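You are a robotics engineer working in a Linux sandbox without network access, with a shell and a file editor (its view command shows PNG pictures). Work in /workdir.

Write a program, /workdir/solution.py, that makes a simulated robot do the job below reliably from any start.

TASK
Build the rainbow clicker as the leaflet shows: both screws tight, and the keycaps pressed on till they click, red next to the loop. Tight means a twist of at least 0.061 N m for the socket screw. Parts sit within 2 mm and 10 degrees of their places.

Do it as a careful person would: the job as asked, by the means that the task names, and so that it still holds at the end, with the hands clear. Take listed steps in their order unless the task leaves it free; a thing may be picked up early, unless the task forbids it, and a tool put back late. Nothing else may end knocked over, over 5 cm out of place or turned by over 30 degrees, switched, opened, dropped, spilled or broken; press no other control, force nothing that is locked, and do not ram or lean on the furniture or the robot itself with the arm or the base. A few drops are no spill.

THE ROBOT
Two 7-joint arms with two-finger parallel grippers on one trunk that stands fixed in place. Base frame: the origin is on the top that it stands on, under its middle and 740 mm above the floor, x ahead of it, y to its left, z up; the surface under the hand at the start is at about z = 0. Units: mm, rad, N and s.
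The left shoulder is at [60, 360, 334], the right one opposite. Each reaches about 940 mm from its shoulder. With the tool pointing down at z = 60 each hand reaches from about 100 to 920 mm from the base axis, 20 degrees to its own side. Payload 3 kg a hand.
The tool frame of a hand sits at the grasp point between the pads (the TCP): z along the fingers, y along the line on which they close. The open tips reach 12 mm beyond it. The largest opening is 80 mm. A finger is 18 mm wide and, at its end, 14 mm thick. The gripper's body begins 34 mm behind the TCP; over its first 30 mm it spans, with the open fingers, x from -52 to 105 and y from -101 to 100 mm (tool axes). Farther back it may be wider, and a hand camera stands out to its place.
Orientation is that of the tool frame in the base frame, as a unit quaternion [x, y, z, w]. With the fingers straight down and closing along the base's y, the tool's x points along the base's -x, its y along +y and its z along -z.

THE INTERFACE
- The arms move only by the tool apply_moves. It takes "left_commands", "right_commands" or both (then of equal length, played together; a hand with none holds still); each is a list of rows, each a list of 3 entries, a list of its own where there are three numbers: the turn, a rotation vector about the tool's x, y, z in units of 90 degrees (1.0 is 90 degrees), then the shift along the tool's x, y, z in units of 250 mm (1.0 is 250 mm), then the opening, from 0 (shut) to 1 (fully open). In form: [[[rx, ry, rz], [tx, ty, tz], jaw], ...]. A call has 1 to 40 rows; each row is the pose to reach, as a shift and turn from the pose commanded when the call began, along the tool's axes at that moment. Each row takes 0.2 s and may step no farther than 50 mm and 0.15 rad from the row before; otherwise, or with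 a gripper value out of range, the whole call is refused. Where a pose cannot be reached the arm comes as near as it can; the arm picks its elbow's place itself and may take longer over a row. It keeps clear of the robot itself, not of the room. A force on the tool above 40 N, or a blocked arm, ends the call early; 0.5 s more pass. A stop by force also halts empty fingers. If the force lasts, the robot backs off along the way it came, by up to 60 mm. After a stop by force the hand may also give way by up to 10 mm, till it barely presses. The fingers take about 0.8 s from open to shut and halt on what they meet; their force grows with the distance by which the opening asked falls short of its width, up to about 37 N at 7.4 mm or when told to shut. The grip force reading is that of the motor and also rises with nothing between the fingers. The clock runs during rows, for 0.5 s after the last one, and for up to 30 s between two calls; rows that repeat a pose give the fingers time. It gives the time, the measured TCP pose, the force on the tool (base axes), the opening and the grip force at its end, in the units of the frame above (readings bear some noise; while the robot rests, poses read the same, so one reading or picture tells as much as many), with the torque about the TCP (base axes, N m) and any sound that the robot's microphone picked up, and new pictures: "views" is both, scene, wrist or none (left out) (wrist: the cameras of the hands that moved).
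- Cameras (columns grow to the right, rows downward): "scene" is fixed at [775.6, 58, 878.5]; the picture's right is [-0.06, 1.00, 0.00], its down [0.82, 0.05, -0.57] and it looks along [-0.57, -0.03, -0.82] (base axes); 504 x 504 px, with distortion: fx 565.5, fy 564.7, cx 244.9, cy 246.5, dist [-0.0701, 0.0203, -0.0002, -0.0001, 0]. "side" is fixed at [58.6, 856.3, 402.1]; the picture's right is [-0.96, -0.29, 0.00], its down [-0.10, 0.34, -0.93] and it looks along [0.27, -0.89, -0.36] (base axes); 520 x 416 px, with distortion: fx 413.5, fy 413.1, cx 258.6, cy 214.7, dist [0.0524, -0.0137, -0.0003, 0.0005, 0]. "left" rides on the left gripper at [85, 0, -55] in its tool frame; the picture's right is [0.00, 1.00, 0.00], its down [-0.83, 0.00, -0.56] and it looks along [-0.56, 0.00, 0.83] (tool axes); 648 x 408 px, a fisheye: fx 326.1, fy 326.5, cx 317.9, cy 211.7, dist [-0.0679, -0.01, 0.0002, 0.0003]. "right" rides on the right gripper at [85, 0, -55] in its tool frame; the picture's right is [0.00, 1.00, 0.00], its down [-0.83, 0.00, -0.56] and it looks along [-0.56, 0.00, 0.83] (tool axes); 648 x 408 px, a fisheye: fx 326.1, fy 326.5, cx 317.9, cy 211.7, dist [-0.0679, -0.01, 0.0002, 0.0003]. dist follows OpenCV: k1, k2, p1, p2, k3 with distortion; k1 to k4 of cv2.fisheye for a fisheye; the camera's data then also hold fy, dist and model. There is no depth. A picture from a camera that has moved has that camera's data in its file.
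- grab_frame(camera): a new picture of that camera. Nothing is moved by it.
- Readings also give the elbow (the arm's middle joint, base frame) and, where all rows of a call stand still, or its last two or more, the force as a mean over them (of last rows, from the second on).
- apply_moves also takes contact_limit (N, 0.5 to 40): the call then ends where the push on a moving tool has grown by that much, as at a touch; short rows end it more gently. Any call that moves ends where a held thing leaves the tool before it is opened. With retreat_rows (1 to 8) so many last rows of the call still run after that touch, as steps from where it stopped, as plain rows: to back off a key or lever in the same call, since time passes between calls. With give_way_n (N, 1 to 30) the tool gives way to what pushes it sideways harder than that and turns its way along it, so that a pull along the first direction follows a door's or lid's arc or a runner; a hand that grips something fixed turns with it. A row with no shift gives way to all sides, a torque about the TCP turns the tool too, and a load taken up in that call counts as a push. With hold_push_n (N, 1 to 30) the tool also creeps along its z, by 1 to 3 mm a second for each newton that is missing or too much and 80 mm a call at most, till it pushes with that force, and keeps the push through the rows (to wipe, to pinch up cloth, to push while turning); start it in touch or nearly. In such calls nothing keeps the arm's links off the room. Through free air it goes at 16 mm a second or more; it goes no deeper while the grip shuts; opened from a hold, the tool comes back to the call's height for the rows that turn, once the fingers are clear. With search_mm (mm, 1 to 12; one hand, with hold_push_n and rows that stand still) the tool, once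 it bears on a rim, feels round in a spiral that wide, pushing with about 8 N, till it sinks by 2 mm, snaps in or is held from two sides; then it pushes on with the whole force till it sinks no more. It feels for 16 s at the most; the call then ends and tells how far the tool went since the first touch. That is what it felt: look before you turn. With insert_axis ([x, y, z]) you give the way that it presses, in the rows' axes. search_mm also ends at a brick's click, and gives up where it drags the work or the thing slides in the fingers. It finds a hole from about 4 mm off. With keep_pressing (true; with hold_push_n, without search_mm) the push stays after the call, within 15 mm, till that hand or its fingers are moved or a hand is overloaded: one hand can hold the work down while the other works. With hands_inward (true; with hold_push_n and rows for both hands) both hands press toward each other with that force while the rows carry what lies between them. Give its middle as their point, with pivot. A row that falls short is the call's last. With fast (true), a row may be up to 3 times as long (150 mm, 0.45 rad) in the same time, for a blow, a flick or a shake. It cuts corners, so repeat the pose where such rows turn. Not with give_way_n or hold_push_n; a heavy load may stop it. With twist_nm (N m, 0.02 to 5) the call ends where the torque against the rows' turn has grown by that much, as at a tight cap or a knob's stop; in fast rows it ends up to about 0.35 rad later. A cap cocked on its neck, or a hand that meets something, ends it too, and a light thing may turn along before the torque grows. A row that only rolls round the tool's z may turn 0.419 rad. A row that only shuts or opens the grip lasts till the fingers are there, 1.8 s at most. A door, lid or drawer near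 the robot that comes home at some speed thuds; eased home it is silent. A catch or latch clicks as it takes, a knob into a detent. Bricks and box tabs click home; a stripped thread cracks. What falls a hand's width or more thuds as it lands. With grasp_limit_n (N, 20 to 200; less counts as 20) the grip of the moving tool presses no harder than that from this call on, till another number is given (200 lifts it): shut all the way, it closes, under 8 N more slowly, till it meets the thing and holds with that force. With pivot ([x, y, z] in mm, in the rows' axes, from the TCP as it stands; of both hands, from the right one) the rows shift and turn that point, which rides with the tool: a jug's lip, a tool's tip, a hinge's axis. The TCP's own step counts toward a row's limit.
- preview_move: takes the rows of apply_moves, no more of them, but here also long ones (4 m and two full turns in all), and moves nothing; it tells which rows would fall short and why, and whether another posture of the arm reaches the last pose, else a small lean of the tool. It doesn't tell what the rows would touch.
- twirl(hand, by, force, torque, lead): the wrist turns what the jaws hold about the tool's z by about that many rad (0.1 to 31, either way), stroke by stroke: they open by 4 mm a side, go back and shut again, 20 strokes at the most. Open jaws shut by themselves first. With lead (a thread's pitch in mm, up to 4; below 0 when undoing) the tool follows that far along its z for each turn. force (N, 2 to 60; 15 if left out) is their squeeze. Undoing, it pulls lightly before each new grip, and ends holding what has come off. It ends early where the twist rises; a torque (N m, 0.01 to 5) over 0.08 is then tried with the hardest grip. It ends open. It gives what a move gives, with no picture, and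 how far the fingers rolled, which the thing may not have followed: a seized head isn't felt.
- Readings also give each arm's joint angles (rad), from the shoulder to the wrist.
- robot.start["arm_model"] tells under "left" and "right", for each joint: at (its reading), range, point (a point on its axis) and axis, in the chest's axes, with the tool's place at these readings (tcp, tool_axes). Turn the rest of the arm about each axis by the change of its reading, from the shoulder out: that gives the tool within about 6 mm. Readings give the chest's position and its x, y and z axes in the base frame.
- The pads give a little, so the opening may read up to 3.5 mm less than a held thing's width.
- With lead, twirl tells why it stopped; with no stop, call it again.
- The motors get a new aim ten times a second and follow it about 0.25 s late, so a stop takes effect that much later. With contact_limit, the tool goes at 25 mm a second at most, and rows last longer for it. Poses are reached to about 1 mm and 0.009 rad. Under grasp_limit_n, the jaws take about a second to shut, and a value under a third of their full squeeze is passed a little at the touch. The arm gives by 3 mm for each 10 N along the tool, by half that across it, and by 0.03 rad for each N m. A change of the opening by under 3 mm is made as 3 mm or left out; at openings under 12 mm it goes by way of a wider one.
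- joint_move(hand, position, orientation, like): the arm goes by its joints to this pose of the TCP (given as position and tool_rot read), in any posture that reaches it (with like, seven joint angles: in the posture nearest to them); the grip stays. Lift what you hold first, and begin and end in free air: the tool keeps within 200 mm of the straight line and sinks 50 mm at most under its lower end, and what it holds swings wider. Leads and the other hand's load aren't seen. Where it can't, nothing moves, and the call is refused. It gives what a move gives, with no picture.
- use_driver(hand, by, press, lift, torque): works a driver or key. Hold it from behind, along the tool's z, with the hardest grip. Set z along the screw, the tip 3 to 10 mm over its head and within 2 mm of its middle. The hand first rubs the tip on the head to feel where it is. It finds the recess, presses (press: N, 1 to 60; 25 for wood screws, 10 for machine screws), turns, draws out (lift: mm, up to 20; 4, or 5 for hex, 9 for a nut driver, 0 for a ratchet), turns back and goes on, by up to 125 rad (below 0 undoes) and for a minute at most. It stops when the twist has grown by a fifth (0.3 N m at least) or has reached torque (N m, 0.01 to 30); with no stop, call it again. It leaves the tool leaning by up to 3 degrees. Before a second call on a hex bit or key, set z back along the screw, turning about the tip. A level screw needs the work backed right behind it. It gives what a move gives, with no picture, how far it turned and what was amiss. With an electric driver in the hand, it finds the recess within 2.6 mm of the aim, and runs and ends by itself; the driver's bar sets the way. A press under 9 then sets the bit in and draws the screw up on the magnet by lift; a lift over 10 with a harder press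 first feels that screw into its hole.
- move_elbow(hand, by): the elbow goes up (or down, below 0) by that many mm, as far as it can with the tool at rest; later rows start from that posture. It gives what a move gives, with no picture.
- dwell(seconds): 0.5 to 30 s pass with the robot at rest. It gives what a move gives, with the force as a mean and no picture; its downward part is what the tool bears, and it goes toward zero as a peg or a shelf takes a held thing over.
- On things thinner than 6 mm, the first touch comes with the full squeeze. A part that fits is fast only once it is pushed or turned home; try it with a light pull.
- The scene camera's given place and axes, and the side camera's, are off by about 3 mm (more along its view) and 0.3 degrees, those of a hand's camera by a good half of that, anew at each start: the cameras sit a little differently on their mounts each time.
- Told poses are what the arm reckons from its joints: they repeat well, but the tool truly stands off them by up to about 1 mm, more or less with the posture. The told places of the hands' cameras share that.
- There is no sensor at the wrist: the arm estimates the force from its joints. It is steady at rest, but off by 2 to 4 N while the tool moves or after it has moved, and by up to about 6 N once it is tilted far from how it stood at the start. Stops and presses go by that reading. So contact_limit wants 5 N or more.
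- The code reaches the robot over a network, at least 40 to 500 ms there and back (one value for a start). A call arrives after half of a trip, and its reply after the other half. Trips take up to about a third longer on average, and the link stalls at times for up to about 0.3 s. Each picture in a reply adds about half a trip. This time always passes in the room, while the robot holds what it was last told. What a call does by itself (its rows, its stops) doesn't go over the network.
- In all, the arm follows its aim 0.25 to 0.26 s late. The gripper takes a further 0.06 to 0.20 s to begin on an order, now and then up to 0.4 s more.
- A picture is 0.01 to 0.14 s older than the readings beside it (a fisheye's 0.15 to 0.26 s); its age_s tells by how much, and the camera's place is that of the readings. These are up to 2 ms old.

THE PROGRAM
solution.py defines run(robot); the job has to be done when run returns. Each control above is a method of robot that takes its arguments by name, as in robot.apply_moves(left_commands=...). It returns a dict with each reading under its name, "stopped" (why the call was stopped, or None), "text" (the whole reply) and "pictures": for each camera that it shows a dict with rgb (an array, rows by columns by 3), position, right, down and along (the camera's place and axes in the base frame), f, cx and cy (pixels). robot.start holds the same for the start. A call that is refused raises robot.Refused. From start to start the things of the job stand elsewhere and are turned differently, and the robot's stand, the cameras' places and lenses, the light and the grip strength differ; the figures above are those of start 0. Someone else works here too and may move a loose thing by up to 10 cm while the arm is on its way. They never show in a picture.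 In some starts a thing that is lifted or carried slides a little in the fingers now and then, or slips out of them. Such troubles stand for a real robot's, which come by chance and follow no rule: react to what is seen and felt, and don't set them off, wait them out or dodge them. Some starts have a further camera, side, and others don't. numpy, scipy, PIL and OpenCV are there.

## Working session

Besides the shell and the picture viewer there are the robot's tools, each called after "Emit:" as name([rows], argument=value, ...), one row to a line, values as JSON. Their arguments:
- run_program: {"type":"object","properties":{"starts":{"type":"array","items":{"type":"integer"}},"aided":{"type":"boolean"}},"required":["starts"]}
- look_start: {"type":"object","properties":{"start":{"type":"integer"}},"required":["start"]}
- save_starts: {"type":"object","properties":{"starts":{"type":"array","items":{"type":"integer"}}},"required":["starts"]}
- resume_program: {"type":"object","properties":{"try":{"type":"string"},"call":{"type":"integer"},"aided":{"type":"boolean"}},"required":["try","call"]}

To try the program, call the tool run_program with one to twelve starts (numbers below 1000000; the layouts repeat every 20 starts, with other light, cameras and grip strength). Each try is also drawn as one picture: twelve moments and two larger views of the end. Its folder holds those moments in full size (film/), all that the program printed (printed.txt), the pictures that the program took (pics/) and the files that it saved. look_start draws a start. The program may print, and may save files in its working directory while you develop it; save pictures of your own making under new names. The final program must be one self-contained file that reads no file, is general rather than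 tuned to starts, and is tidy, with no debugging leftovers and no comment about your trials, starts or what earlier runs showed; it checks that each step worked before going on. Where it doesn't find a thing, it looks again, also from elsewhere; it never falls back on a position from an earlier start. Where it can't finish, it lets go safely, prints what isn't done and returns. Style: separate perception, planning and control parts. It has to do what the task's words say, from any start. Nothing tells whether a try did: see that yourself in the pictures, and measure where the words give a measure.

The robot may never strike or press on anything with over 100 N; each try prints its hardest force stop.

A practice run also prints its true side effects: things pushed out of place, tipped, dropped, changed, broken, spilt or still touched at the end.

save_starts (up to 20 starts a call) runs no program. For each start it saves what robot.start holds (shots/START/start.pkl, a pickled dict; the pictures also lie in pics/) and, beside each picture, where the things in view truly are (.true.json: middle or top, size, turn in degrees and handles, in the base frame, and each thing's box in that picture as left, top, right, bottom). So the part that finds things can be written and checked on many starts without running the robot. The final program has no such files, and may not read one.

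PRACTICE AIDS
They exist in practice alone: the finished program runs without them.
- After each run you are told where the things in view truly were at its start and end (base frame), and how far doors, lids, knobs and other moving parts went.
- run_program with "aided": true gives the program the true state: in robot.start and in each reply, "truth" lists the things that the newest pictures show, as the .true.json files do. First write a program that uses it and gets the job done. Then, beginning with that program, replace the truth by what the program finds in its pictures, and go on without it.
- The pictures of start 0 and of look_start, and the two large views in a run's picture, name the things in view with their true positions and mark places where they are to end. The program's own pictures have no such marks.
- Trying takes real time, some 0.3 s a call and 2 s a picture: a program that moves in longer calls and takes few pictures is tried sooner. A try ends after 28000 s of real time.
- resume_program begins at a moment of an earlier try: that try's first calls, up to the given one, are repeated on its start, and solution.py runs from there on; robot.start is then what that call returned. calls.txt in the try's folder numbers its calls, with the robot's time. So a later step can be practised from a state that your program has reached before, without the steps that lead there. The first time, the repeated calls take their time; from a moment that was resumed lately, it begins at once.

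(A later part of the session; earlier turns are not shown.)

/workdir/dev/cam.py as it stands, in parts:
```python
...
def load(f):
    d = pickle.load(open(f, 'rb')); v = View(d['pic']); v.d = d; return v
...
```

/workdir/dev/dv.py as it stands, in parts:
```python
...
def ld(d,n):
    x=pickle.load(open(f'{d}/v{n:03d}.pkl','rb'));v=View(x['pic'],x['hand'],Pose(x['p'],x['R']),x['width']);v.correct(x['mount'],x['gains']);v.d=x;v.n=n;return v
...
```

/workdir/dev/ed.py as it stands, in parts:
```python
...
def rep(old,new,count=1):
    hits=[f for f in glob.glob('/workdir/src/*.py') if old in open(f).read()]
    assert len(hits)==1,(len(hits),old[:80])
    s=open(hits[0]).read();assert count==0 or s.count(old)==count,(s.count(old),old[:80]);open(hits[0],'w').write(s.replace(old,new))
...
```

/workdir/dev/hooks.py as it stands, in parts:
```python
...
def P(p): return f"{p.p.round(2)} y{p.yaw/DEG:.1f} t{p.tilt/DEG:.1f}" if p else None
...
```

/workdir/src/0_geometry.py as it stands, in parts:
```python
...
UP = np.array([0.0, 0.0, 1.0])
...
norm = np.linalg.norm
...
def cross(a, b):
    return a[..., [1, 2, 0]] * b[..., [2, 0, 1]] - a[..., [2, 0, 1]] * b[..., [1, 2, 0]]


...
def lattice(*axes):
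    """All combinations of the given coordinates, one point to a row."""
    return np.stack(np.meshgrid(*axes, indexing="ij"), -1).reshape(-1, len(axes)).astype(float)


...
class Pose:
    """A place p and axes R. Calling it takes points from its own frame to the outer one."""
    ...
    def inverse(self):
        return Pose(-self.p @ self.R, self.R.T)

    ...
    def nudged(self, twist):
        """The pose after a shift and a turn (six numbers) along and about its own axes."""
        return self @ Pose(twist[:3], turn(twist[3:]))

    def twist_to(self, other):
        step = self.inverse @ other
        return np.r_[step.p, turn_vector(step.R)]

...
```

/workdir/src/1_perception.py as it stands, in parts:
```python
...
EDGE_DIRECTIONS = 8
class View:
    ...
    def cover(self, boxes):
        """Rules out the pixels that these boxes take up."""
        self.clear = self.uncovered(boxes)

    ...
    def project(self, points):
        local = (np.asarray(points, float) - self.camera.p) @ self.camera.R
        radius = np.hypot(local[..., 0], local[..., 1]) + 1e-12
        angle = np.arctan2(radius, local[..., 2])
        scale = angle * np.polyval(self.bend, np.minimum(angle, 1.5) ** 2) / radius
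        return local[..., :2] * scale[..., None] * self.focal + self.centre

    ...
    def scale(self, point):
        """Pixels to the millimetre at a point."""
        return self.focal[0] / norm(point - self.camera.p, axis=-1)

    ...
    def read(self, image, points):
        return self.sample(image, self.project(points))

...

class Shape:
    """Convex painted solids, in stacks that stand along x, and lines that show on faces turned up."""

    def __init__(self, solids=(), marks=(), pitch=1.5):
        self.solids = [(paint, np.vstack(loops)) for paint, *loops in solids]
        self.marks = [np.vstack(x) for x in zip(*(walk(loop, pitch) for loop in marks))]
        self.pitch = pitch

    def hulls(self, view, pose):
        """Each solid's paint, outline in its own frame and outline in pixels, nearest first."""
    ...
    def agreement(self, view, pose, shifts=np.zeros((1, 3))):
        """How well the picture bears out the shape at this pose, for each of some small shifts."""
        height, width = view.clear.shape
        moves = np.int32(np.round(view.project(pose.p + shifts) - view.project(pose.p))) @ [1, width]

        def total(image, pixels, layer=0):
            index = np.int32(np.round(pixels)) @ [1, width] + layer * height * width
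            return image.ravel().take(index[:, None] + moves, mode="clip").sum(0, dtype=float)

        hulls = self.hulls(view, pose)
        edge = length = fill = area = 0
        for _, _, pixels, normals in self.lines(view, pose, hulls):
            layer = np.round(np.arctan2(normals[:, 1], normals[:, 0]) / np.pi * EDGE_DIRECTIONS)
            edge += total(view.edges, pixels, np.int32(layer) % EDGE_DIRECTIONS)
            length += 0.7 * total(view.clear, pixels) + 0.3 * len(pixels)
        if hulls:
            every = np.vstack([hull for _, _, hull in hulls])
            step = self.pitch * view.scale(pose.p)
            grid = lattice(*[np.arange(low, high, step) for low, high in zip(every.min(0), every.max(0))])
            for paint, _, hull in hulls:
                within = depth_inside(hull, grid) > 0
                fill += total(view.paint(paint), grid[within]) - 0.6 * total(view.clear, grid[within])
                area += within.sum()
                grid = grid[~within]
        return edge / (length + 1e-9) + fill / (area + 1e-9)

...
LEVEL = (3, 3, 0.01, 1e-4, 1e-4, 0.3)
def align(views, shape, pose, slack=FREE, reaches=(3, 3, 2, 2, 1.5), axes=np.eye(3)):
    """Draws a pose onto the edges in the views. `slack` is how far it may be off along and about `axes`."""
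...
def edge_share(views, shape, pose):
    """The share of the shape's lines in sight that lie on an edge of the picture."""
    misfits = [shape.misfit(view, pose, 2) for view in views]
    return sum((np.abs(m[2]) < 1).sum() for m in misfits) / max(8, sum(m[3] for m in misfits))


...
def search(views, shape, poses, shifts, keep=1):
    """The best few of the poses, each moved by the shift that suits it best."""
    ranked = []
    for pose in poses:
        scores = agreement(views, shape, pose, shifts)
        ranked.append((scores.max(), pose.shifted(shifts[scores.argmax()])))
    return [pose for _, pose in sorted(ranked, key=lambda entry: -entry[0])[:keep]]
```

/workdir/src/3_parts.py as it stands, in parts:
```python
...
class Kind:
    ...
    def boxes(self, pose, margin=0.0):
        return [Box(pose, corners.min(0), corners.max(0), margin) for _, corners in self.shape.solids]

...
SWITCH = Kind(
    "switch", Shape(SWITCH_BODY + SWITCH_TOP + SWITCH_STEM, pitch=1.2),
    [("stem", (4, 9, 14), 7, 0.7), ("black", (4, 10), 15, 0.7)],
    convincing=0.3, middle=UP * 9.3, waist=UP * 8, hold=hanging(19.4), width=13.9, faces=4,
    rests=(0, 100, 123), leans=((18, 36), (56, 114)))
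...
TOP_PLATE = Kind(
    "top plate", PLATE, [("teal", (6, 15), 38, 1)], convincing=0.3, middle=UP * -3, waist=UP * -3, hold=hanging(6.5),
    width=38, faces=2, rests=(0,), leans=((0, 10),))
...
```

```bash
cd /workdir && cat src/7_job.py dev/hooks.py dev/ed.py dev/dv.py dev/fv.py build.sh
```

```text
# ======================================================================================
# The job: finding things
# ======================================================================================

# Camera places (for the left hand) and tilts from which the whole table is seen.
SURVEY = [(400, 400, 380, 34), (270, 300, 370, 42), (270, 150, 370, 48), (400, 110, 380, 32)]
# How many parts of each kind lie about, the easiest to tell first.
STOCK = {**dict.fromkeys(CAPS, 1), SWITCH: len(POCKETS), SCREW: len(SCREW_HOLES)}


class Scout:
    """Takes the cameras round the table and keeps the model of the room up to date."""

    def __init__(self, robot):
        self.arms = {hand: Arm(robot, hand) for hand in HANDS}
        chest = Pose(robot.start["chest position"], turn(turn_vector(np.transpose(robot.start["chest axes"]))))
        self.chains = {hand: Chain(robot.start["arm_model"][hand], chest) for hand in HANDS}
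        self.world = self.handling = self.pilot = None
        self.dead_ends, self.surveys = [], 0

    def survey_poses(self, hand):
        """The poses of a survey; each later survey looks from somewhat elsewhere."""
        stray = min(self.surveys, 1) * leaning(2.4 * self.surveys)[:, 0]
        for x, y, z, tilt in SURVEY:
            axes = tool_axes(0.3 * stray[1], tilt * DEG)
            yield Pose([x, y * SIDE[hand], z] + 30 * stray - axes @ CAMERA_PLACE, axes)

    def first_survey(self):
        for arm in self.arms.values():
            above = raised(arm.pose, 345)
            arm.follow([between(arm.pose, above), between(above, parking(arm.hand))])
        views = []
        for hand in ("left", "right"):
            for pose in self.survey_poses(hand):
                self.arms[hand].move(pose)
                views.append(self.arms[hand].look())
            if hand == "left":
                self.arms[hand].move(parking(hand))
        self.surveys += 1
        return views

    def survey(self):
        views = []
        for hand in sorted(HANDS, key=lambda hand: hand != self.pilot.active):
            for pose in self.survey_poses(hand):
                with suppress(NoWay):
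                    views.append(self.view([Option(0, hand, [pose], 80.0)], "the table"))
        self.surveys += 1
        return views

    def view(self, options, what):
        return self.pilot.take(options, f"see {what}")[1].look()

    def fit_kit(self, views, plate, case):
        """Measures the kit and the cameras."""
        (plate, case), mounts = calibrate(views, [PLATE, case_shape()], [plate, case])
        kit = Pose([*case.p[:2], (case.p[2] - CASE_HEIGHT + plate.p[2] - PLATE_REST[2]) / 2], leaning(case.yaw))
        for hand, arm in self.arms.items():
            own = [view for view in views if view.hand == hand]
            arm.mount, arm.gains = mounts[hand], arm.gains * white_balance(own, kit)
            for view in own:
                arm.corrected(view)
        return kit, TOP_PLATE.standing(plate, kit.p[2] + PLATE_REST[2] - 6), kit.shifted(UP * CASE_HEIGHT)

    def furnish(self, world, plate, active):
        world.parts = [Part(TOP_PLATE, plate, measured=True, flat=True),
                       Part(DRIVER, world.kit @ Pose(DRIVER_STAND), flat=True)]
        planner = Planner(self.chains, world)
        self.world, self.handling, self.pilot = world, Handling(planner), Pilot(self.arms, planner, active)

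    def learn_table(self):
        views = self.first_survey()
        plate = spot_plate(views, 18)
        plate = search(views, PLATE, [plate], lattice(*[np.arange(-4, 5)] * 2, np.arange(-8, 9, 2)))[0]
        kit, plate, case = self.fit_kit(views, plate, plate @ Pose(UP * CASE_HEIGHT - PLATE_REST))
        scenery = find_leaflet(views, kit), find_cloths(views, kit)
        self.furnish(World(kit, case, *scenery), plate, "right")
        for hand in ("right", "left"):
            for yaw, tilt in np.array([(0, 0), (-80, 10), (0, 40), (90, 0), (170, 10)]) * DEG:
                with suppress(NoWay):
                    views.append(self.view(self.handling.overviews(hand, -SIDE[hand] * yaw, tilt), "the kit"))
        kit, plate, case = self.fit_kit(views, plate, case)
        self.furnish(World(kit, case, *scenery), plate, self.pilot.active)
        for kind in STOCK:
            self.note(kind, sightings(views, kind, self.world))

    def note(self, kind, seen):
        """Takes the likeliest of the sightings and of the known loose parts of a kind as its parts."""
        parts = self.world.loose(kind)
        for place, backing in seen:
            if all(norm((place - part.place)[:2]) > 14 for part in parts):
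                backing *= 0.6 ** sum(other is kind and norm(place - at) < 14 for other, at in self.dead_ends)
                parts.append(Part(kind, kind.posed(place, np.eye(3)), backing))
        others = [part for part in self.world.parts if part not in parts]
        missing = STOCK.get(kind, 1) - sum(part.kind is kind for part in others)
        spare = 2 if missing and kind in (SWITCH, SCREW) else 0
        self.world.parts = others + sorted(parts, key=lambda part: -part.backing)[:missing + spare]

    def locate(self, kind):
        """Finds a loose part of a kind and measures how it lies."""
        for attempt in range(4):
            if attempt:
                self.note(kind, sightings(self.survey(), kind, self.world))
            for _ in range(6):
                part = max(self.world.loose(kind), key=lambda part: part.backing, default=None)
                if part and self.examine(part):
                    return part
        raise Setback(f"cannot find the {kind.name}")

    def examine(self, part):
        """Looks at a part from close by. If it is not there, notes what is to be seen round about."""
        kind, place, views = part.kind, part.place, []
        while len(views) < 4:
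            views.append(self.view(self.handling.looks(place, views, [part]), f"the {kind.name}"))
            if len(views) < (2 if kind.faces else 3):
                continue
            pose, flat = align(views, kind.shape, part.pose, LEVEL), True
            score = agreement(views, kind.shape, pose)[0] if part.flat else 0
            if score > kind.convincing:
                break
            seen = sightings(views[-2:], kind, self.world, place[:2] - 140, place[:2] + 140)
            near = [at for at, _ in seen if norm((at - place)[:2]) < 30]
            if near:
                pose, score, flat = fit_part(views, kind, min(near, key=lambda at: norm(at - place)), self.world)
            if not near or score < kind.convincing / 2 or (flat and score > kind.convincing + 0.1):
                break
        if score > kind.convincing:
            part.pose, part.flat, part.measured = pose, flat, True
            return True
        self.dead_ends.append((kind, place))
        self.world.parts.remove(part)
        self.note(kind, [(at, backing) for at, backing in seen if backing > 0.3])
        return False


# ======================================================================================
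# The job: handling the parts
# ======================================================================================

class Job(Scout):
    """Builds the clicker step by step, checking each step."""

    def __init__(self, robot):
        super().__init__(robot)
        self.fees = dict.fromkeys(HANDS, 0)

    def fetch(self, kind, tasks):
        """Takes a part in the hold that its tasks need, laying it down on the way if it lies badly."""
        self.fees = self.handling.fees(kind, tasks)
        for _ in range(5):
            part = self.locate(kind)
            try:
                grasps = self.handling.final_grasps(part, self.fees) if part.ready else []
                return self.pick(part, *self.pilot.take(grasps, f"take the {kind.name}", limit=110))
            except NoWay:
                grasps = self.handling.interim_grasps(part)
                self.lay_down(self.pick(part, *self.pilot.take(grasps, f"get at the {kind.name}")))
        raise Setback(f"cannot get the {kind.name} to lie well")

    def pick(self, part, option, arm):
        kind, (above, grasp) = part.kind, option.poses
        view = arm.look()
        seen = align([view], kind.shape, part.pose, LEVEL)
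        if view.sees(part.place) and agreement([view], kind.shape, seen)[0] < kind.convincing / 2:
            self.handling.failures.append(grasp)
            raise Setback(f"the {kind.name} is no longer where it was")
        held = grasp.inverse @ part.pose
        if part.ready and grasp.R[2, 2] < -0.99 and kind.faces:
            above, grasp = (seen @ part.pose.inverse @ pose for pose in option.poses)
        arm.move(above)
        arm.settle(grasp, reach=8)
        if not kind.faces and part.flat:
            arm.press(2.5)
            arm.settle(arm.pose.shifted(0.4 * UP))
        arm.grip(0.0)
        part.backing, part.measured, part.flat = 2.0, False, False
        if not 0.4 * kind.width < arm.width < option.opening - 3:
            self.handling.failures.append(grasp)
            raise Setback(f"missed the {kind.name}")
        arm.load, part.held = part, squeezed(kind, arm.pose.inverse @ grasp @ held)
        arm.move(above, reach=10)
        return arm

    def lay_down(self, arm):
        options = self.handling.releases(arm.hand, arm.load, round(arm.width), self.fees)
        option, _ = self.pilot.take(options, f"lay the {arm.load.kind.name} down")
        arm.move(option.poses[1].shifted(3 * UP), reach=8)
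        arm.press(3)
        self.let_go(arm)

    def let_go(self, arm, rise=28.0):
        part, arm.load = arm.load, None
        part.pose, part.held = arm.pose @ part.held, None
        arm.grip(max(arm.width + 9, 16))
        arm.nudge(UP * rise)
        return part

    def aim(self, arm, tasks, asides=(0,), slack=LEVEL, give=1.5):
        """Brings the held part over its seat and measures both there; gives the tool's pose at the seat."""
        part = arm.load
        option, _ = self.pilot.take(tasks(arm.hand, part), f"bring the {part.kind.name} to its place")
        seat = self.world.case.inverse @ option.poses[1] @ part.held
        views = []
        for aside in asides:
            if aside:
                arm.move(option.poses[0] @ Pose([0, aside, 0]))
            views.append(arm.look())
        self.measure_hold(part, views[-1], slack, give)
        self.measure_case(views, part)
        return self.world.case @ seat @ part.held.inverse

    def measure_hold(self, part, view, slack, give):
        shape, expected = part.kind.shape, view.tool @ part.held
        pose = align([view], shape, expected, slack)
        if norm(pose.p - expected.p) > give or agreement([view], shape, pose)[0] < part.kind.convincing / 2:
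            raise Setback(f"the {part.kind.name} has slid in the fingers")
        part.held = view.tool.inverse @ (pose if slack is FREE else Pose(pose.p, expected.R))

    def measure_case(self, views, load=None):
        for view in views if load else ():
            view.cover(load.kind.boxes(view.tool @ load.held, 0.5))
        shape = clicker_shape(self.world.parts)
        case = search(views, shape, [self.world.case], lattice(*[np.arange(-4, 4.1, 0.5)] * 2, [0]))[0]
        case = align(views, shape, case, LEVEL)
        if edge_share(views, shape, case) < 0.25:
            raise Setback("the case is not where it was")
        self.world.move_case(case)

    def feel_in(self, arm, tool, depth, spread):
        """Lowers the held part by `depth` into its seat, trying a little aside where it meets the rim."""
        for offset in np.vstack([np.zeros(3), ring(spread, 0, 4)[[0, 2, 1, 3]]]):
            arm.settle(tool.shifted(tool.levelled().R @ offset + UP * (depth + 1.5)), reach=8)
            for left in (depth / 2, 0):
                arm.press(arm.pose.p[2] - tool.p[2] - left + 1)
                if arm.pose.p[2] - tool.p[2] > left + 1.3:
                    break
            else:
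                return
            arm.nudge(UP * (tool.p[2] + depth + 1.5 - arm.pose.p[2]))
        self.handling.failures.append(tool)
        raise Setback(f"the {arm.load.kind.name} does not go in")

    def confirm(self, arm, part, seat):
        """Checks by eye that a part that was let go sits in its seat."""
        part.seat = seat
        view = arm.look()
        self.measure_case([view])

    def insert_switch(self, x):
        seat = Pose([x, 0, -5])
        tasks = partial(self.handling.placings, seat, 28)
        arm = self.fetch(SWITCH, tasks)
        self.feel_in(arm, self.aim(arm, tasks), depth=5, spread=1.3)
        self.confirm(arm, self.let_go(arm), seat)
        self.note(SWITCH, [])

    def mount_plate(self):
        seat = Pose(UP * PLATE_SEAT)
        tasks = partial(self.handling.placings, seat, 26)
        arm = self.fetch(TOP_PLATE, tasks)
        self.feel_in(arm, self.aim(arm, tasks, (-45, 45), FREE, 8), depth=5, spread=1.3)
        self.confirm(arm, self.let_go(arm), seat)

    def steps(self):
        yield "finding the kit", self.learn_table
        for number, x in enumerate(POCKETS, 1):
            yield f"switch {number}", partial(self.insert_switch, x)
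        yield "the top plate", self.mount_plate

    def recover(self):
        """Gets the hands free and off the table after a setback."""
        for arm in self.arms.values():
            if arm.load and arm.width > 0.3 * arm.load.kind.width:
                arm.nudge(UP * 15)
                self.lay_down(arm)
            elif arm.load:
                part = self.let_go(arm)
                part.pose = part.kind.standing(part.pose, self.world.floor(part.place))
            elif arm.opening == 0:
                arm.grip(arm.width + 8)
                arm.nudge(UP * 30)

    def attempt(self, step, tries=7):
        for remaining in range(tries, 0, -1):
            try:
                self.recover()
                return step()
            except Setback:
                if remaining == 1:
                    raise

    def build(self):
        for name, step in self.steps():
            self.attempt(step)
        self.pilot.park()


def run(robot):
    Job(robot).build()
# ---- practice hooks
import pickle, time, sys, traceback
np.set_printoptions(precision=2, suppress=True, linewidth=200)
_log = open('log.txt', 'w'); _S = dict(t=0., n=0, truth=None, t0=time.time(), job=None)
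def log(*a): print(f"{_S['t']:6.1f}", *[round(float(x), 2) if isinstance(x, (float, np.floating)) else x for x in a], file=_log, flush=True)
def P(p): return f"{p.p.round(2)} y{p.yaw/DEG:.1f} t{p.tilt/DEG:.1f}" if p else None
def hook(cls, name):
    def deco(f):
        g = getattr(cls, name) if cls else globals()[name]
        w = lambda *a, **k: f(g, *a, **k)
        setattr(cls, name, w) if cls else globals().__setitem__(name, w)
    return deco
@hook(Arm, 'play')
def _(f, s, *a, **k):
    r = f(s, *a, **k); _S['t'] = s.reply['time_s']
    if r or s.reply.get('heard'): log('   STOP' if r else '   HEARD', s.hand, r, s.reply.get('heard'), s.reading('contact_force'), s.width)
    return r
@hook(Arm, 'look')
def _(f, s):
    v = f(s); v.n = _S['n']; _S['n'] += 1; v.truth = _S['truth'] = s.reply.get('truth'); w = _S['job'].world
    pickle.dump(dict(pic=v.picture, hand=s.hand, p=s.pose.p, R=s.pose.R, width=s.width, mount=s.mount, gains=s.gains, truth=v.truth, t=_S['t'],
                     kit=w and (w.kit.p, w.kit.R), case=w and (w.case.p, w.case.R), q=s.joints, held=s.load and (s.load.kind.name, s.load.held.p, s.load.held.R)), open(f'v{v.n:03d}.pkl', 'wb'))
    return v
@hook(Arm, 'can_pass')
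def _(f, s, poses):
    g = s.robot.preview_move; box = []
    class Spy:
        Refused = s.robot.Refused
        def preview_move(_, **k):
            try: box.append(g(**k))
            except Exception as e: box.append(dict(text=repr(e))); raise
            return box[-1]
    real = s.robot; s.robot = Spy()
    try: r = f(s, poses)
    finally: s.robot = real
    if not r: log('   preview no', s.hand, P(poses[-1]), box[-1]['text'][27:130].replace('\n', ' '))
    return r
@hook(Arm, 'change_posture')
def _(f, s, target, q):
    q0 = s.joints; r = f(s, target, q); _S['t'] = s.reply['time_s']; log('   posture', s.hand, r, q0, q, s.joints); return r
@hook(Pilot, 'take')
def _(f, s, options, what, **k):
    t = time.process_time(); o, a = f(s, options, what, **k); t = time.process_time() - t
    if not what.startswith(('see the kit', 'park', 'see the table')) or t > 2: log('  take', what, o.hand, f'c{o.cost:.0f}', P(o.poses[-1]), a.joints.round(1), f'cpu{t:.1f}')
    return o, a
@hook(Scout, '__init__')
def _(f, s, robot): f(s, robot); _S['job'] = s
_old = Setback.__init__
def _new(s, *a): _old(s, *a); log('SETBACK', *a, f"v{_S['n']-1}")
Setback.__init__ = _new
def T(kind, place):
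    nm = {'switch': 'key switch', 'screw': 'socket screw', 'screwdriver': 'hex screwdriver', 'top plate': 'top plate'}.get(kind.name, 'keycap')
    ts = [t for t in _S['truth'] or [] if t['name'] == nm]
    if not ts: return ''
    t = min(ts, key=lambda t: norm(place - t['centre'])); return f"TRUE {(t['centre'] - place).round(1)} y{t['yaw']} t{t['tilt']}"
def C(kind, pose): return pose(UP * (kind.corners[:, 2].max() + kind.corners[:, 2].min()) / 2)
@hook(None, 'fit_part')
def _(f, views, kind, place, world):
    r = f(views, kind, place, world); log('  fit', kind.name, [v.n for v in views], P(r[0]), f's{r[1]:.2f}', r[2], T(kind, C(kind, r[0]))); return r
@hook(Scout, 'learn_table')
def _(f, s):
    f(s); log('kit', P(s.world.kit), ' '.join(f'{p.kind.name[:3]}{p.place[:2].round()}{p.backing:.2f}' for p in s.world.parts))
_last = {}
@hook(None, 'align')
def _(f, views, shape, pose, *a, **k):
    r = f(views, shape, pose, *a, **k); fr = sys._getframe(2).f_code.co_name
    if fr not in ('fit_part', 'examine'):
        kind = next((k for k in [SWITCH, SCREW, TOP_PLATE, DRIVER] + CAPS if k.shape is shape), None)
        log('   ', fr, f'v{views[-1].n}', 'd', ((r.p - pose.p) @ views[-1].tool.levelled().R), (pose.twist_to(r)[3:] / DEG).round(1), f'ag{agreement(views, shape, r)[0]:.2f} es{edge_share(views, shape, r):.2f}', T(kind, C(kind, r)) if kind else '')
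        pickle.dump((views[-1].n, fr, shape.solids, shape.marks, shape.pitch, r.p, r.R), open('fits.pkl', 'ab'))
    return r
@hook(Arm, 'press')
def _(f, s, depth):
    z = s.pose.p[2]; r = f(s, depth); log('    press', depth, 'went', z - s.pose.p[2], 'to', s.pose.p[2] - _S['job'].world.kit.p[2], s.reading('contact_force'), s.width); return r
@hook(Arm, 'grip')
def _(f, s, o):
    f(s, o)
    if o == 0: log('    grip', s.width, s.reading('contact_force'), s.reading('finger_force'))
@hook(Job, 'attempt')
def _(f, s, step, **k):
    log('STEP', getattr(step, 'func', step).__name__, getattr(step, 'args', [''])[-1], f"real {time.time() - _S['t0']:.0f}")
    try: return f(s, step, **k)
    except Exception: log(traceback.format_exc()); raise
import glob
def rep(old,new,count=1):
    hits=[f for f in glob.glob('/workdir/src/*.py') if old in open(f).read()]
    assert len(hits)==1,(len(hits),old[:80])
    s=open(hits[0]).read();assert count==0 or s.count(old)==count,(s.count(old),old[:80]);open(hits[0],'w').write(s.replace(old,new))
def span(start,end,new):
    """replace from start up to (not including) end"""
    hits=[f for f in glob.glob('/workdir/src/*.py') if start in open(f).read()]
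    assert len(hits)==1,(len(hits),start)
    s=open(hits[0]).read();assert s.count(start)==1,start;a=s.index(start);b=s.index(end,a+len(start)) if end else len(s);open(hits[0],'w').write(s[:a]+new+s[b:])
import glob,pickle,sys,time
exec(compile(''.join(open(f).read() for f in sorted(glob.glob('/workdir/src/*.py'))),'sol','exec'))
np.set_printoptions(precision=2,suppress=True,linewidth=170)
def old(f):
    d=pickle.load(open(f,'rb'));v=View(d['pic'],d['hand'],Pose(d['p'],d['R']),d['width']);v.d=d;return v
def save(im,f='/workdir/pics/a.png'): im=np.clip(im,0,255).astype(np.uint8);cv2.imwrite(f,np.ascontiguousarray(im[...,::-1]) if im.ndim==3 else im)
def mont(ims,c):
    ims=list(ims)+[ims[0]*0]*(-len(ims)%c);save(np.vstack([np.hstack(ims[i:i+c]) for i in range(0,len(ims),c)]))
def drawbox(im,v,b,col=(255,0,0)):
    P=b.points()
    for i in range(8):
        for k in (1,2,4):
            if not i&k: cv2.polylines(im,[np.int32(v.project(np.linspace(P[i],P[i|k],12)))],False,col)
def crop(v,c,items=(),r=18,n=240,text='',gain=True):
    uv=v.project(c);h=r*v.scale(c);k=n/(2*h);M=np.float32([[k,0,n/2-k*uv[0]],[0,k,n/2-k*uv[1]]])
    im=cv2.warpAffine(v.rgb,M,(n,n),flags=cv2.INTER_CUBIC)
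    if gain: im=im*min(3,200/np.percentile(im,97))
    im=np.clip(im,0,255).astype(np.uint8)
    for sh,p in items:
        for _,_,px,_ in sh.lines(v,p,sh.hulls(v,p)):
            for q in px: cv2.circle(im,tuple(np.int32(np.round((q-uv)*k+n/2))),1,(255,0,255),-1)
    cv2.putText(im,text,(2,12),0,.42,(255,255,0));return im
def ld(d,n):
    x=pickle.load(open(f'{d}/v{n:03d}.pkl','rb'));v=View(x['pic'],x['hand'],Pose(x['p'],x['R']),x['width']);v.correct(x['mount'],x['gains']);v.d=x;v.n=n;return v
def wld(d,n):
    x=ld(d,n).d;kit=Pose(*x['kit']);cal={}
    for f in sorted(glob.glob(d+'/v*.pkl'))[::-1]:
        y=pickle.load(open(f,'rb'));cal.setdefault(y['hand'],(y['mount'],y['gains']))
        if len(cal)==2:break
    V=[ld(d,k) for k in range(2*len(SURVEY))]
    for v in V:v.correct(*cal[v.hand])
    return World(kit,Pose(*x['case']),find_leaflet(V,kit),find_cloths(V,kit)),V
MID={'switch':9.3,'screw':8.5}
# usage: fv.py run cols scale [crop=x0,y0,x1,y1] n n n   (n or run:n)
exec(open('dev/dv.py').read())
a=sys.argv[1:];run,cols,sc=a[0],int(a[1]),float(a[2]);a=a[3:];box=(0,0,648,408)
if a[0].startswith('crop='): box=tuple(map(int,a[0][5:].split(',')));a=a[1:]
ims=[]
for x in a:
    d,n=x.split(':') if ':' in x else ('',x); d='runs/'+run+(f'_start{d}' if d else '');n=int(n);v=ld(d,n);F=[]
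    try:
        f=open(d+'/fits.pkl','rb')
        while 1: F.append(pickle.load(f))
    except (EOFError,FileNotFoundError): pass
    im=v.rgb[box[1]:box[3],box[0]:box[2]];im=im*min(2.5,215/np.percentile(im,97))
    im=np.clip(cv2.resize(im,None,fx=sc,fy=sc,interpolation=cv2.INTER_CUBIC),0,255).astype(np.uint8)
    for m,fr,so,ma,pi,p,R in F:
        if m==n:
            sh=Shape();sh.solids,sh.marks,sh.pitch=so,ma,pi;P=Pose(p,R)
            for _,_,px,_ in sh.lines(v,P,sh.hulls(v,P)):
                for q in px: cv2.circle(im,tuple(np.int32(np.round((q-box[:2]+.5)*sc-.5))),int(sc>1.5),(255,255,0) if 'case' in fr else (255,0,255),-1)
    cv2.putText(im,x,(2,14),0,.5,(255,0,0));ims.append(im)
mont(ims,cols)
#!/bin/bash
# usage: build.sh [extra dev files]
cd /workdir; cat src/*.py "$@" > solution.py; python -m py_compile solution.py && wc -l solution.py
```

View /workdir/start0/pics/000_scene.png

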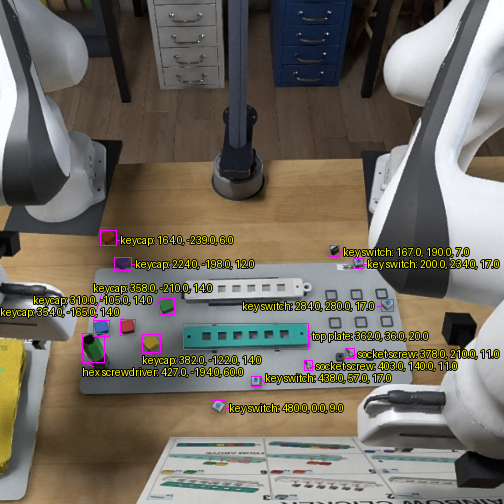

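```bash
cd /workdir && ls runs/ && ls runs/016_start0 | head -20 && grep -n "measure_case\|measure_hold\| pick\|STEP\|SETBACK" runs/016_start0/log.txt | cut -c1-150
```

```text
002_start19
003_start0
004_start0
005_start0
006_start0
007_start0
008_start0
009_start0
010_start0
011_start0
012_start0
013_start0
013_start1
013_start10
013_start12
013_start13
013_start16
013_start18
013_start19
013_start2
013_start5
013_start7
013_start8
014_start16
015_start0
015_start1
015_start10
015_start12
015_start13
015_start18
015_start19
015_start5
016_start0
017_start0
018_start0
calls.txt
film
film.png
fits.pkl
log.txt
pics
printed.txt
solution.py
v000.pkl
v001.pkl
v002.pkl
v003.pkl
v004.pkl
v005.pkl
v006.pkl
v007.pkl
v008.pkl
v009.pkl
v010.pkl
v011.pkl
1:   0.0 STEP <lambda>  real 0
3:  79.4 STEP insert_switch -65.0 real 66
9: 114.2     pick v20 d [-0.02  1.01  0.  ] [ 0.   0.  -0.8] ag0.63 es0.74 TRUE [-0.3  0.3  0.8] y-49.0 t0
12: 126.8     measure_hold v21 d [0.09 0.06 0.  ] [ 0.  -0.   0.4] ag0.56 es0.71 TRUE [0.7 0.4 0.9] y5.0 t1
13: 126.8     measure_case v21 d [ 0.34 -0.11  0.  ] [ 0.   0.  -0.1] ag0.55 es0.97 
16: 137.1     measure_case v22 d [ 0.15 -0.04  0.  ] [-0.   0.  -0.1] ag0.53 es0.91 
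17: 137.1 STEP insert_switch -39.0 real 115
22: 152.9     pick v25 d [-0.44 -0.07  0.  ] [-0.  0.  1.] ag0.75 es0.81 TRUE [0.2 0.5 0.8] y-90.0 t0
25: 166.4     measure_hold v26 d [-0.32 -0.2  -0.  ] [0. 0. 3.] ag0.45 es0.35 TRUE [0.4 0.3 0.8] y-175.0 t0
26: 166.4     measure_case v26 d [0.09 0.26 0.  ] [-0. -0.  0.] ag0.93 es0.70 
32: 207.4 SETBACK the switch does not go in v26
39: 235.1     pick v29 d [-0.56  0.14  0.  ] [ 0.  -0.  -3.9] ag0.61 es0.74 TRUE [-0.9 -0.1  0.8] y180.0 t0
42: 255.0     measure_hold v30 d [-0.02 -0.13  0.  ] [ 0. -0.  0.] ag0.58 es0.89 TRUE [0.6 1.3 1. ] y94.0 t0
43: 255.0     measure_case v30 d [-1.33 -0.22  0.  ] [-0.  0. -0.] ag0.68 es0.79 
46: 267.8     measure_case v31 d [-0.24  0.18  0.  ] [-0.  0.  0.] ag0.69 es0.89 
47: 267.8 STEP insert_switch -13.0 real 231
51: 283.1 SETBACK found no way to take the switch v33
53: 287.1     pick v34 d [-0.27 -0.42  0.  ] [-0.   0.   0.4] ag0.69 es0.80 TRUE [0.3 0.7 0.8] y-30.0 t0
61: 324.2     pick v37 d [-0.63  0.08  0.  ] [ 0.  -0.  -0.7] ag0.73 es0.74 TRUE [-0.5  0.2  0.8] y-120.0 t0
64: 343.8     measure_hold v38 d [-0.44 -0.48  0.  ] [-0.  -0.   1.2] ag0.58 es0.85 TRUE [0.  1.  1.1] y-175.0 t1
65: 343.8     measure_case v38 d [ 0.29  0.4  -0.  ] [-0.  -0.  -0.1] ag0.69 es0.94 
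68: 355.2     measure_case v39 d [ 0.   -0.18 -0.  ] [-0.  0.  0.] ag0.73 es0.89 
69: 355.2 STEP insert_switch 13.0 real 305
78: 386.6     pick v42 d [0.47 0.07 0.  ] [ 0.  -0.  -4.2] ag0.49 es0.80 TRUE [0.1 0.6 0.8] y102.0 t0
81: 399.9     measure_hold v43 d [-0.69 -0.06  0.  ] [-0.   0.   0.9] ag0.52 es0.68 TRUE [ 0.4 -0.6  1.4] y95.0 t1
82: 399.9     measure_case v43 d [0.34 0.43 0.  ] [ 0.  0. -0.] ag0.78 es0.80 
85: 412.5     measure_case v44 d [ 0.41 -0.13  0.  ] [-0.  0.  0.] ag0.38 es0.68 
86: 412.5 STEP insert_switch 39.0 real 356
90: 433.4 SETBACK found no way to take the switch v46
92: 439.2     pick v47 d [ 0.06 -0.03  0.  ] [0.4 0.  0.1] ag0.35 es0.79 TRUE [0.6 0.2 1. ] y40.0 t100
94: 442.3 SETBACK the left arm was stopped: stopped in row 4 (left hand): the force on the tool passed its limit at 48 N (the readings are from after 
97: 457.2 SETBACK found no way to take the switch v49
99: 464.7     pick v50 d [-0.41 -0.34  0.  ] [0.7 0.  0.1] ag0.31 es0.81 TRUE [0.6 0.5 1. ] y40.0 t100
107: 512.4     pick v53 d [-1.06 -0.17  0.  ] [-0.   0.   0.7] ag0.66 es0.79 TRUE [ 0.7 -1.3  0.8] y89.0 t0
110: 520.5     measure_hold v54 d [-0.04 -0.63  0.  ] [0.  0.  1.6] ag0.39 es0.54 TRUE [ 1.4 -0.7  1.3] y94.0 t0
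111: 520.5     measure_case v54 d [ 0.63  1.37 -0.  ] [ 0.   0.  -0.8] ag0.52 es0.68 
115: 537.4     measure_case v55 d [0.9  0.15 0.  ] [ 0.   0.  -0.1] ag0.41 es0.66 
116: 537.4 STEP insert_switch 65.0 real 502
124: 567.4 SETBACK found no way to take the switch v57
127: 578.6     pick v58 d [-0.03  0.33  0.  ] [-0.   0.   3.4] ag0.62 es0.80 TRUE [ 0.8 -0.3  0.8] y9.0 t0
135: 623.0     pick v61 d [-0.3 -0.4  0. ] [ 0.  -0.   0.6] ag0.76 es0.81 TRUE [ 1.5 -0.9  0.8] y-35.0 t0
138: 635.8     measure_hold v62 d [-0.38 -0.12  0.  ] [-0.  -0.   0.7] ag0.43 es0.64 TRUE [ 0.9 -1.4  0.7] y-86.0 t0
139: 635.8     measure_case v62 d [-0.03 -0.13 -0.  ] [ 0. -0. -0.] ag0.62 es0.70 
143: 656.7     measure_case v63 d [0.46 0.05 0.  ] [ 0. -0. -0.] ag0.38 es0.71 
144: 656.7 STEP mount_plate  real 630
148: 674.2     pick v66 d [1.46 0.05 0.  ] [-0.  0. -0.] ag0.15 es0.12 TRUE [ 5.2 -1.4  1.1] y-86.0 t0
149: 674.2 SETBACK the top plate is no longer where it was v66
153: 693.4     pick v69 d [-0.78 -0.26  0.  ] [ 0. -0. -0.] ag0.19 es0.05 TRUE [ 5.  -2.3  1.1] y-86.0 t0
156: 709.8     measure_hold v71 d [ 0.48 -0.28  1.  ] [-0.3 -0.5  0.3] ag0.58 es0.76 TRUE [ 0.7 -3.2  0.3] y-86.0 t0
157: 709.8     measure_case v71 d [ 0.43 -0.18  0.  ] [0. 0. 0.] ag0.59 es0.83 
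163: 749.4 SETBACK the top plate does not go in v71
174: 797.7     pick v74 d [ 0.48  0.08 -0.  ] [ 0.  -0.   0.8] ag0.53 es0.49 TRUE [-0.7  0.3  1.1] y-120.0 t0
177: 817.1     measure_hold v76 d [-0.34  0.2   0.24] [-0.3 -0.1  0.6] ag0.61 es0.78 TRUE [ 0.6  0.4 -0.7] y94.0 t0
178: 817.1     measure_case v76 d [-0.37  0.    0.01] [ 0. -0.  0.] ag0.49 es0.58 
181: 831.0     measure_case v77 d [0.38 0.21 0.  ] [-0.  -0.  -0.2] ag0.58 es0.69 
```

```bash
cd /workdir && cat > /tmp/e.py <<'EOF'
exec(open('dev/ed.py').read())
rep('''            layer = np.round(np.arctan2(normals[:, 1], normals[:, 0]) / np.pi * EDGE_DIRECTIONS)
            edge += total(view.edges, pixels, np.int32(layer) % EDGE_DIRECTIONS)
''','''            edge += total(view.edges, pixels, edge_layers(normals))
''')
rep('''class Shape:
''','''def edge_layers(normals):
    """Which of a view's edge maps goes with each direction across a line."""
    return np.int32(np.round(np.arctan2(normals[:, 1], normals[:, 0]) / np.pi * EDGE_DIRECTIONS)) % EDGE_DIRECTIONS


class Shape:
''')
rep('''    return [pose for _, pose in sorted(ranked, key=lambda entry: -entry[0])[:keep]]
''','''    return [pose for _, pose in sorted(ranked, key=lambda entry: -entry[0])[:keep]]


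def sweep(views, shape, pose, span=12.0):
    """Slides a level shape by up to `span`, and turns it a little, to where its lines lie best on edges."""
    for step, count in ((1.5, int(span / 1.5)), (0.5, 3)):
        across = step * np.arange(-count, count + 1)
        trials = lattice(across, across, step / 100 * np.arange(-4, 5))
        merits = -1e-3 * norm(trials, axis=1)
        for view in views:
            lines = list(shape.lines(view, pose, shape.hulls(view, pose)))
            points, normals = (np.vstack([line[k] for line in lines]) for k in (1, 3))
            size = 1 + 2 * int(step * view.scale(pose(points)).max() / 2 + 0.3)
            edges = np.array([cv2.dilate(layer, np.ones((size, size))) * view.clear for layer in view.edges])
            moved = points + trials[:, None] * [1, 1, 0] + trials[:, None, 2:] * cross(UP, points)
            pixels = np.clip(np.int32(np.round(view.project(pose(moved)))), 0, np.array(view.clear.shape[::-1]) - 1)
            merits += edges[edge_layers(normals), pixels[..., 1], pixels[..., 0]] @ view.scale(pose(points))
        x, y, angle = trials[merits.argmax()]
        pose = pose.nudged([x, y, 0, 0, 0, angle])
    return pose
''')
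EOF
python /tmp/e.py && cat > dev/t_sweep.py <<'EOF'
exec(open('dev/dv.py').read())
d='runs/016_start0';F=[];f=open(d+'/fits.pkl','rb')
try:
    while 1:F.append(pickle.load(f))
except EOFError:pass
rng=np.random.default_rng(0)
for m,fr,so,ma,pi,p,R in F:
    if pi!=2: continue
    v=ld(d,m);sh=Shape();sh.solids,sh.marks,sh.pitch=so,ma,pi;P=Pose(p,R)
    if v.d['held'] and fr=='measure_case':
        k=SWITCH if v.d['held'][0]=='switch' else TOP_PLATE
        v.cover(k.boxes(v.tool@Pose(*v.d['held'][1:]),.5))
    out=[];t=time.time()
    for i in range(3):
        Q=P.nudged([*rng.uniform(-7,7,2),0,0,0,rng.uniform(-.04,.04)]);Q=align([v],sh,sweep([v],sh,Q),LEVEL,(2,2,1.5))
        out.append(f"{P.twist_to(Q)[:2].round(1)} {edge_share([v],sh,Q):.2f}")
    tr=[x for x in v.d['truth'] if ('case' in x['name'] if fr=='measure_case' else x['name']=='top plate')]
    print(m,fr[-4:],f'{edge_share([v],sh,P):.2f}',*out,Q.inverse(tr[0]['centre'])[:2].round(1) if tr else '',f'{(time.time()-t)/3:.1f}s')
EOF
python dev/t_sweep.py
```

```text
21 case 0.97 [ 0. -0.] 0.97 [0. 0.] 0.97 [ 0. -0.] 0.97 [-8. -0.] 0.2s
22 case 0.91 [-0.  0.] 0.91 [-0. -0.] 0.91 [-0.  0.] 0.91 [-8.2  0. ] 0.2s
26 case 0.70 [ 3.8 -0. ] 1.00 [ 3.8 -0. ] 1.00 [ 3.8 -0. ] 1.00 [-8.1 -0.1] 0.2s
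30 case 0.79 [0.6 0. ] 0.90 [0.6 0. ] 0.90 [0.5 0. ] 0.90 [-8.   0.9] 0.2s
31 case 0.89 [ 0. -0.] 0.89 [-0.  0.] 0.89 [-0. -0.] 0.88 [-7.7  0.6] 0.2s
38 case 0.94 [-0. -0.] 0.93 [ 0. -0.] 0.93 [0. 0.] 0.94 [-7.5 -0.1] 0.2s
39 case 0.89 [0. 0.] 0.89 [0. 0.] 0.89 [0. 0.] 0.89 [-8.5  0.3] 0.3s
43 case 0.80 [-0.  0.] 0.80 [0. 0.] 0.80 [-0.  0.] 0.80 [-8.3  0.4] 0.2s
44 case 0.68 [ 0. -0.] 0.68 [ 0.  -0.1] 0.68 [ 0.1 -0. ] 0.68 [-7.2  0.4] 0.3s
54 case 0.68 [2.5 0.1] 0.74 [2.5 0.1] 0.73 [2.5 0.1] 0.73 [-7.2  0.5] 0.3s
55 case 0.66 [ 0.5 -0. ] 0.68 [0.5 0. ] 0.67 [ 0.2 -0. ] 0.67 [-6.8  0.1] 0.3s
62 case 0.70 [ 2.9 -0. ] 0.74 [ 2.9 -0. ] 0.74 [2.9 0. ] 0.73 [-7.5  0. ] 0.3s
63 case 0.71 [ 0.2 -0.1] 0.71 [ 0.5 -0.1] 0.68 [0.2 0. ] 0.70 [-6.7  1.1] 0.3s
66 pick 0.12 [0.8 5. ] 0.72 [0.7 5. ] 0.75 [0.6 5. ] 0.72 [1.1 0.1] 0.2s
69 pick 0.05 [2.2 5.1] 0.99 [2.2 5.1] 0.99 [2.2 5.1] 0.99 [ 0.5 -0.2] 0.2s
71 hold 0.76 [2.3 0. ] 0.80 [2.3 0. ] 0.81 [ 2.3 -0. ] 0.82 [1.  0.5] 0.2s
71 case 0.80 [ 0.1 -0.1] 0.83 [ 0.1 -0.1] 0.83 [ 0.1 -0.1] 0.84  0.4s
74 pick 0.49 [-0.   1.2] 0.99 [-0.   1.2] 0.99 [-0.   1.2] 0.99 [-0.  -0.5] 0.1s
76 hold 0.78 [-0.  0.] 0.78 [-0. -0.] 0.78 [-0.  0.] 0.78 [-0.4  0.7] 0.2s
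76 case 0.37 [0.1 0.9] 0.76 [0.  0.9] 0.76 [0.1 0.9] 0.75 [-7.8  0.2] 0.4s
77 case 0.69 [-0.1  0. ] 0.66 [-0.  0.] 0.68 [0. 0.] 0.65 [-7.1  1.2] 0.2s
```

```bash
cd /workdir && for r in 009 010 011 012; do echo == $r; ls runs/${r}_start0 | tr '\n' ' '; grep -c . runs/${r}_start0/printed.txt; done; grep -i -n "driver\|turned" runs/009_start0/printed.txt | cut -c1-330 | head -8; sed -n '/^def run/,$p' runs/011_start0/solution.py | head -50
```

```text
== 009
calls.txt film film.png log.txt pics printed.txt q0.pkl q1.pkl q2.pkl q3.pkl q4.pkl q5.pkl solution.py 0
== 010
calls.txt film film.png log.txt pics printed.txt q0.pkl q1.pkl q2.pkl q3.pkl q4.pkl q5.pkl q6.pkl q7.pkl q8.pkl q9.pkl solution.py 0
== 011
calls.txt film film.png log.txt pics printed.txt q0.pkl r0.pkl solution.py 1
== 012
calls.txt film film.png log.txt pics printed.txt q0.pkl q1.pkl q2.pkl q3.pkl q4.pkl q5.pkl r0.pkl solution.py 0
def run(robot):
    L, R = arms(robot); R.jaw=0; t0=time.time()
    H=B(-94,0); H[:2]=[264.2,120.9]
    R.move(R.p+6*Z); R.move([*H[:2],131],pose(35)); 
    def roll(a,dz=0,step=.41,**kw):
        n=int(np.ceil(abs(a)/step)); return R.do([[[0,0,a*i/n/(np.pi/2)],[0,0,dz/250],0] for i in range(1,n+1)],**kw)
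    roll(-np.pi*.999); log(brief(R),R.get('joint angles'))
    z=128
    for i in range(10):
        fine(R,[*H[:2],z],pose(215),.35,3)
        r=R.do([[[0,0,0],[0,0,0],0]]*4,hold_push_n=6); log('push',brief(R,r),r['right_torque'])
        r=roll(np.pi*4/3,hold_push_n=6,twist_nm=.15); log('turn',brief(R,r),r['right_torque'],r['right_joint angles'],r['time_s'])
        stop=r['stopped']
        r=R.shot('q%d'%i); log(near(r,'hex screwdriver',R.p),near(r,'socket screw',B(-94)),time.time()-t0)
        if stop: break
        z=R.p[2]+5
        R.do([[[0,0,0],[0,0,-7/250],0]]); roll(-np.pi*4/3)
    for i in range(25):
        r=roll(.06); log(brief(R,r),r['right_torque'],r['right_joint angles'][6])
        if r.get('heard'): break
    r=R.shot('r0'); log(near(r,'hex screwdriver',R.p),near(r,'socket screw',B(-94)),time.time()-t0)
```

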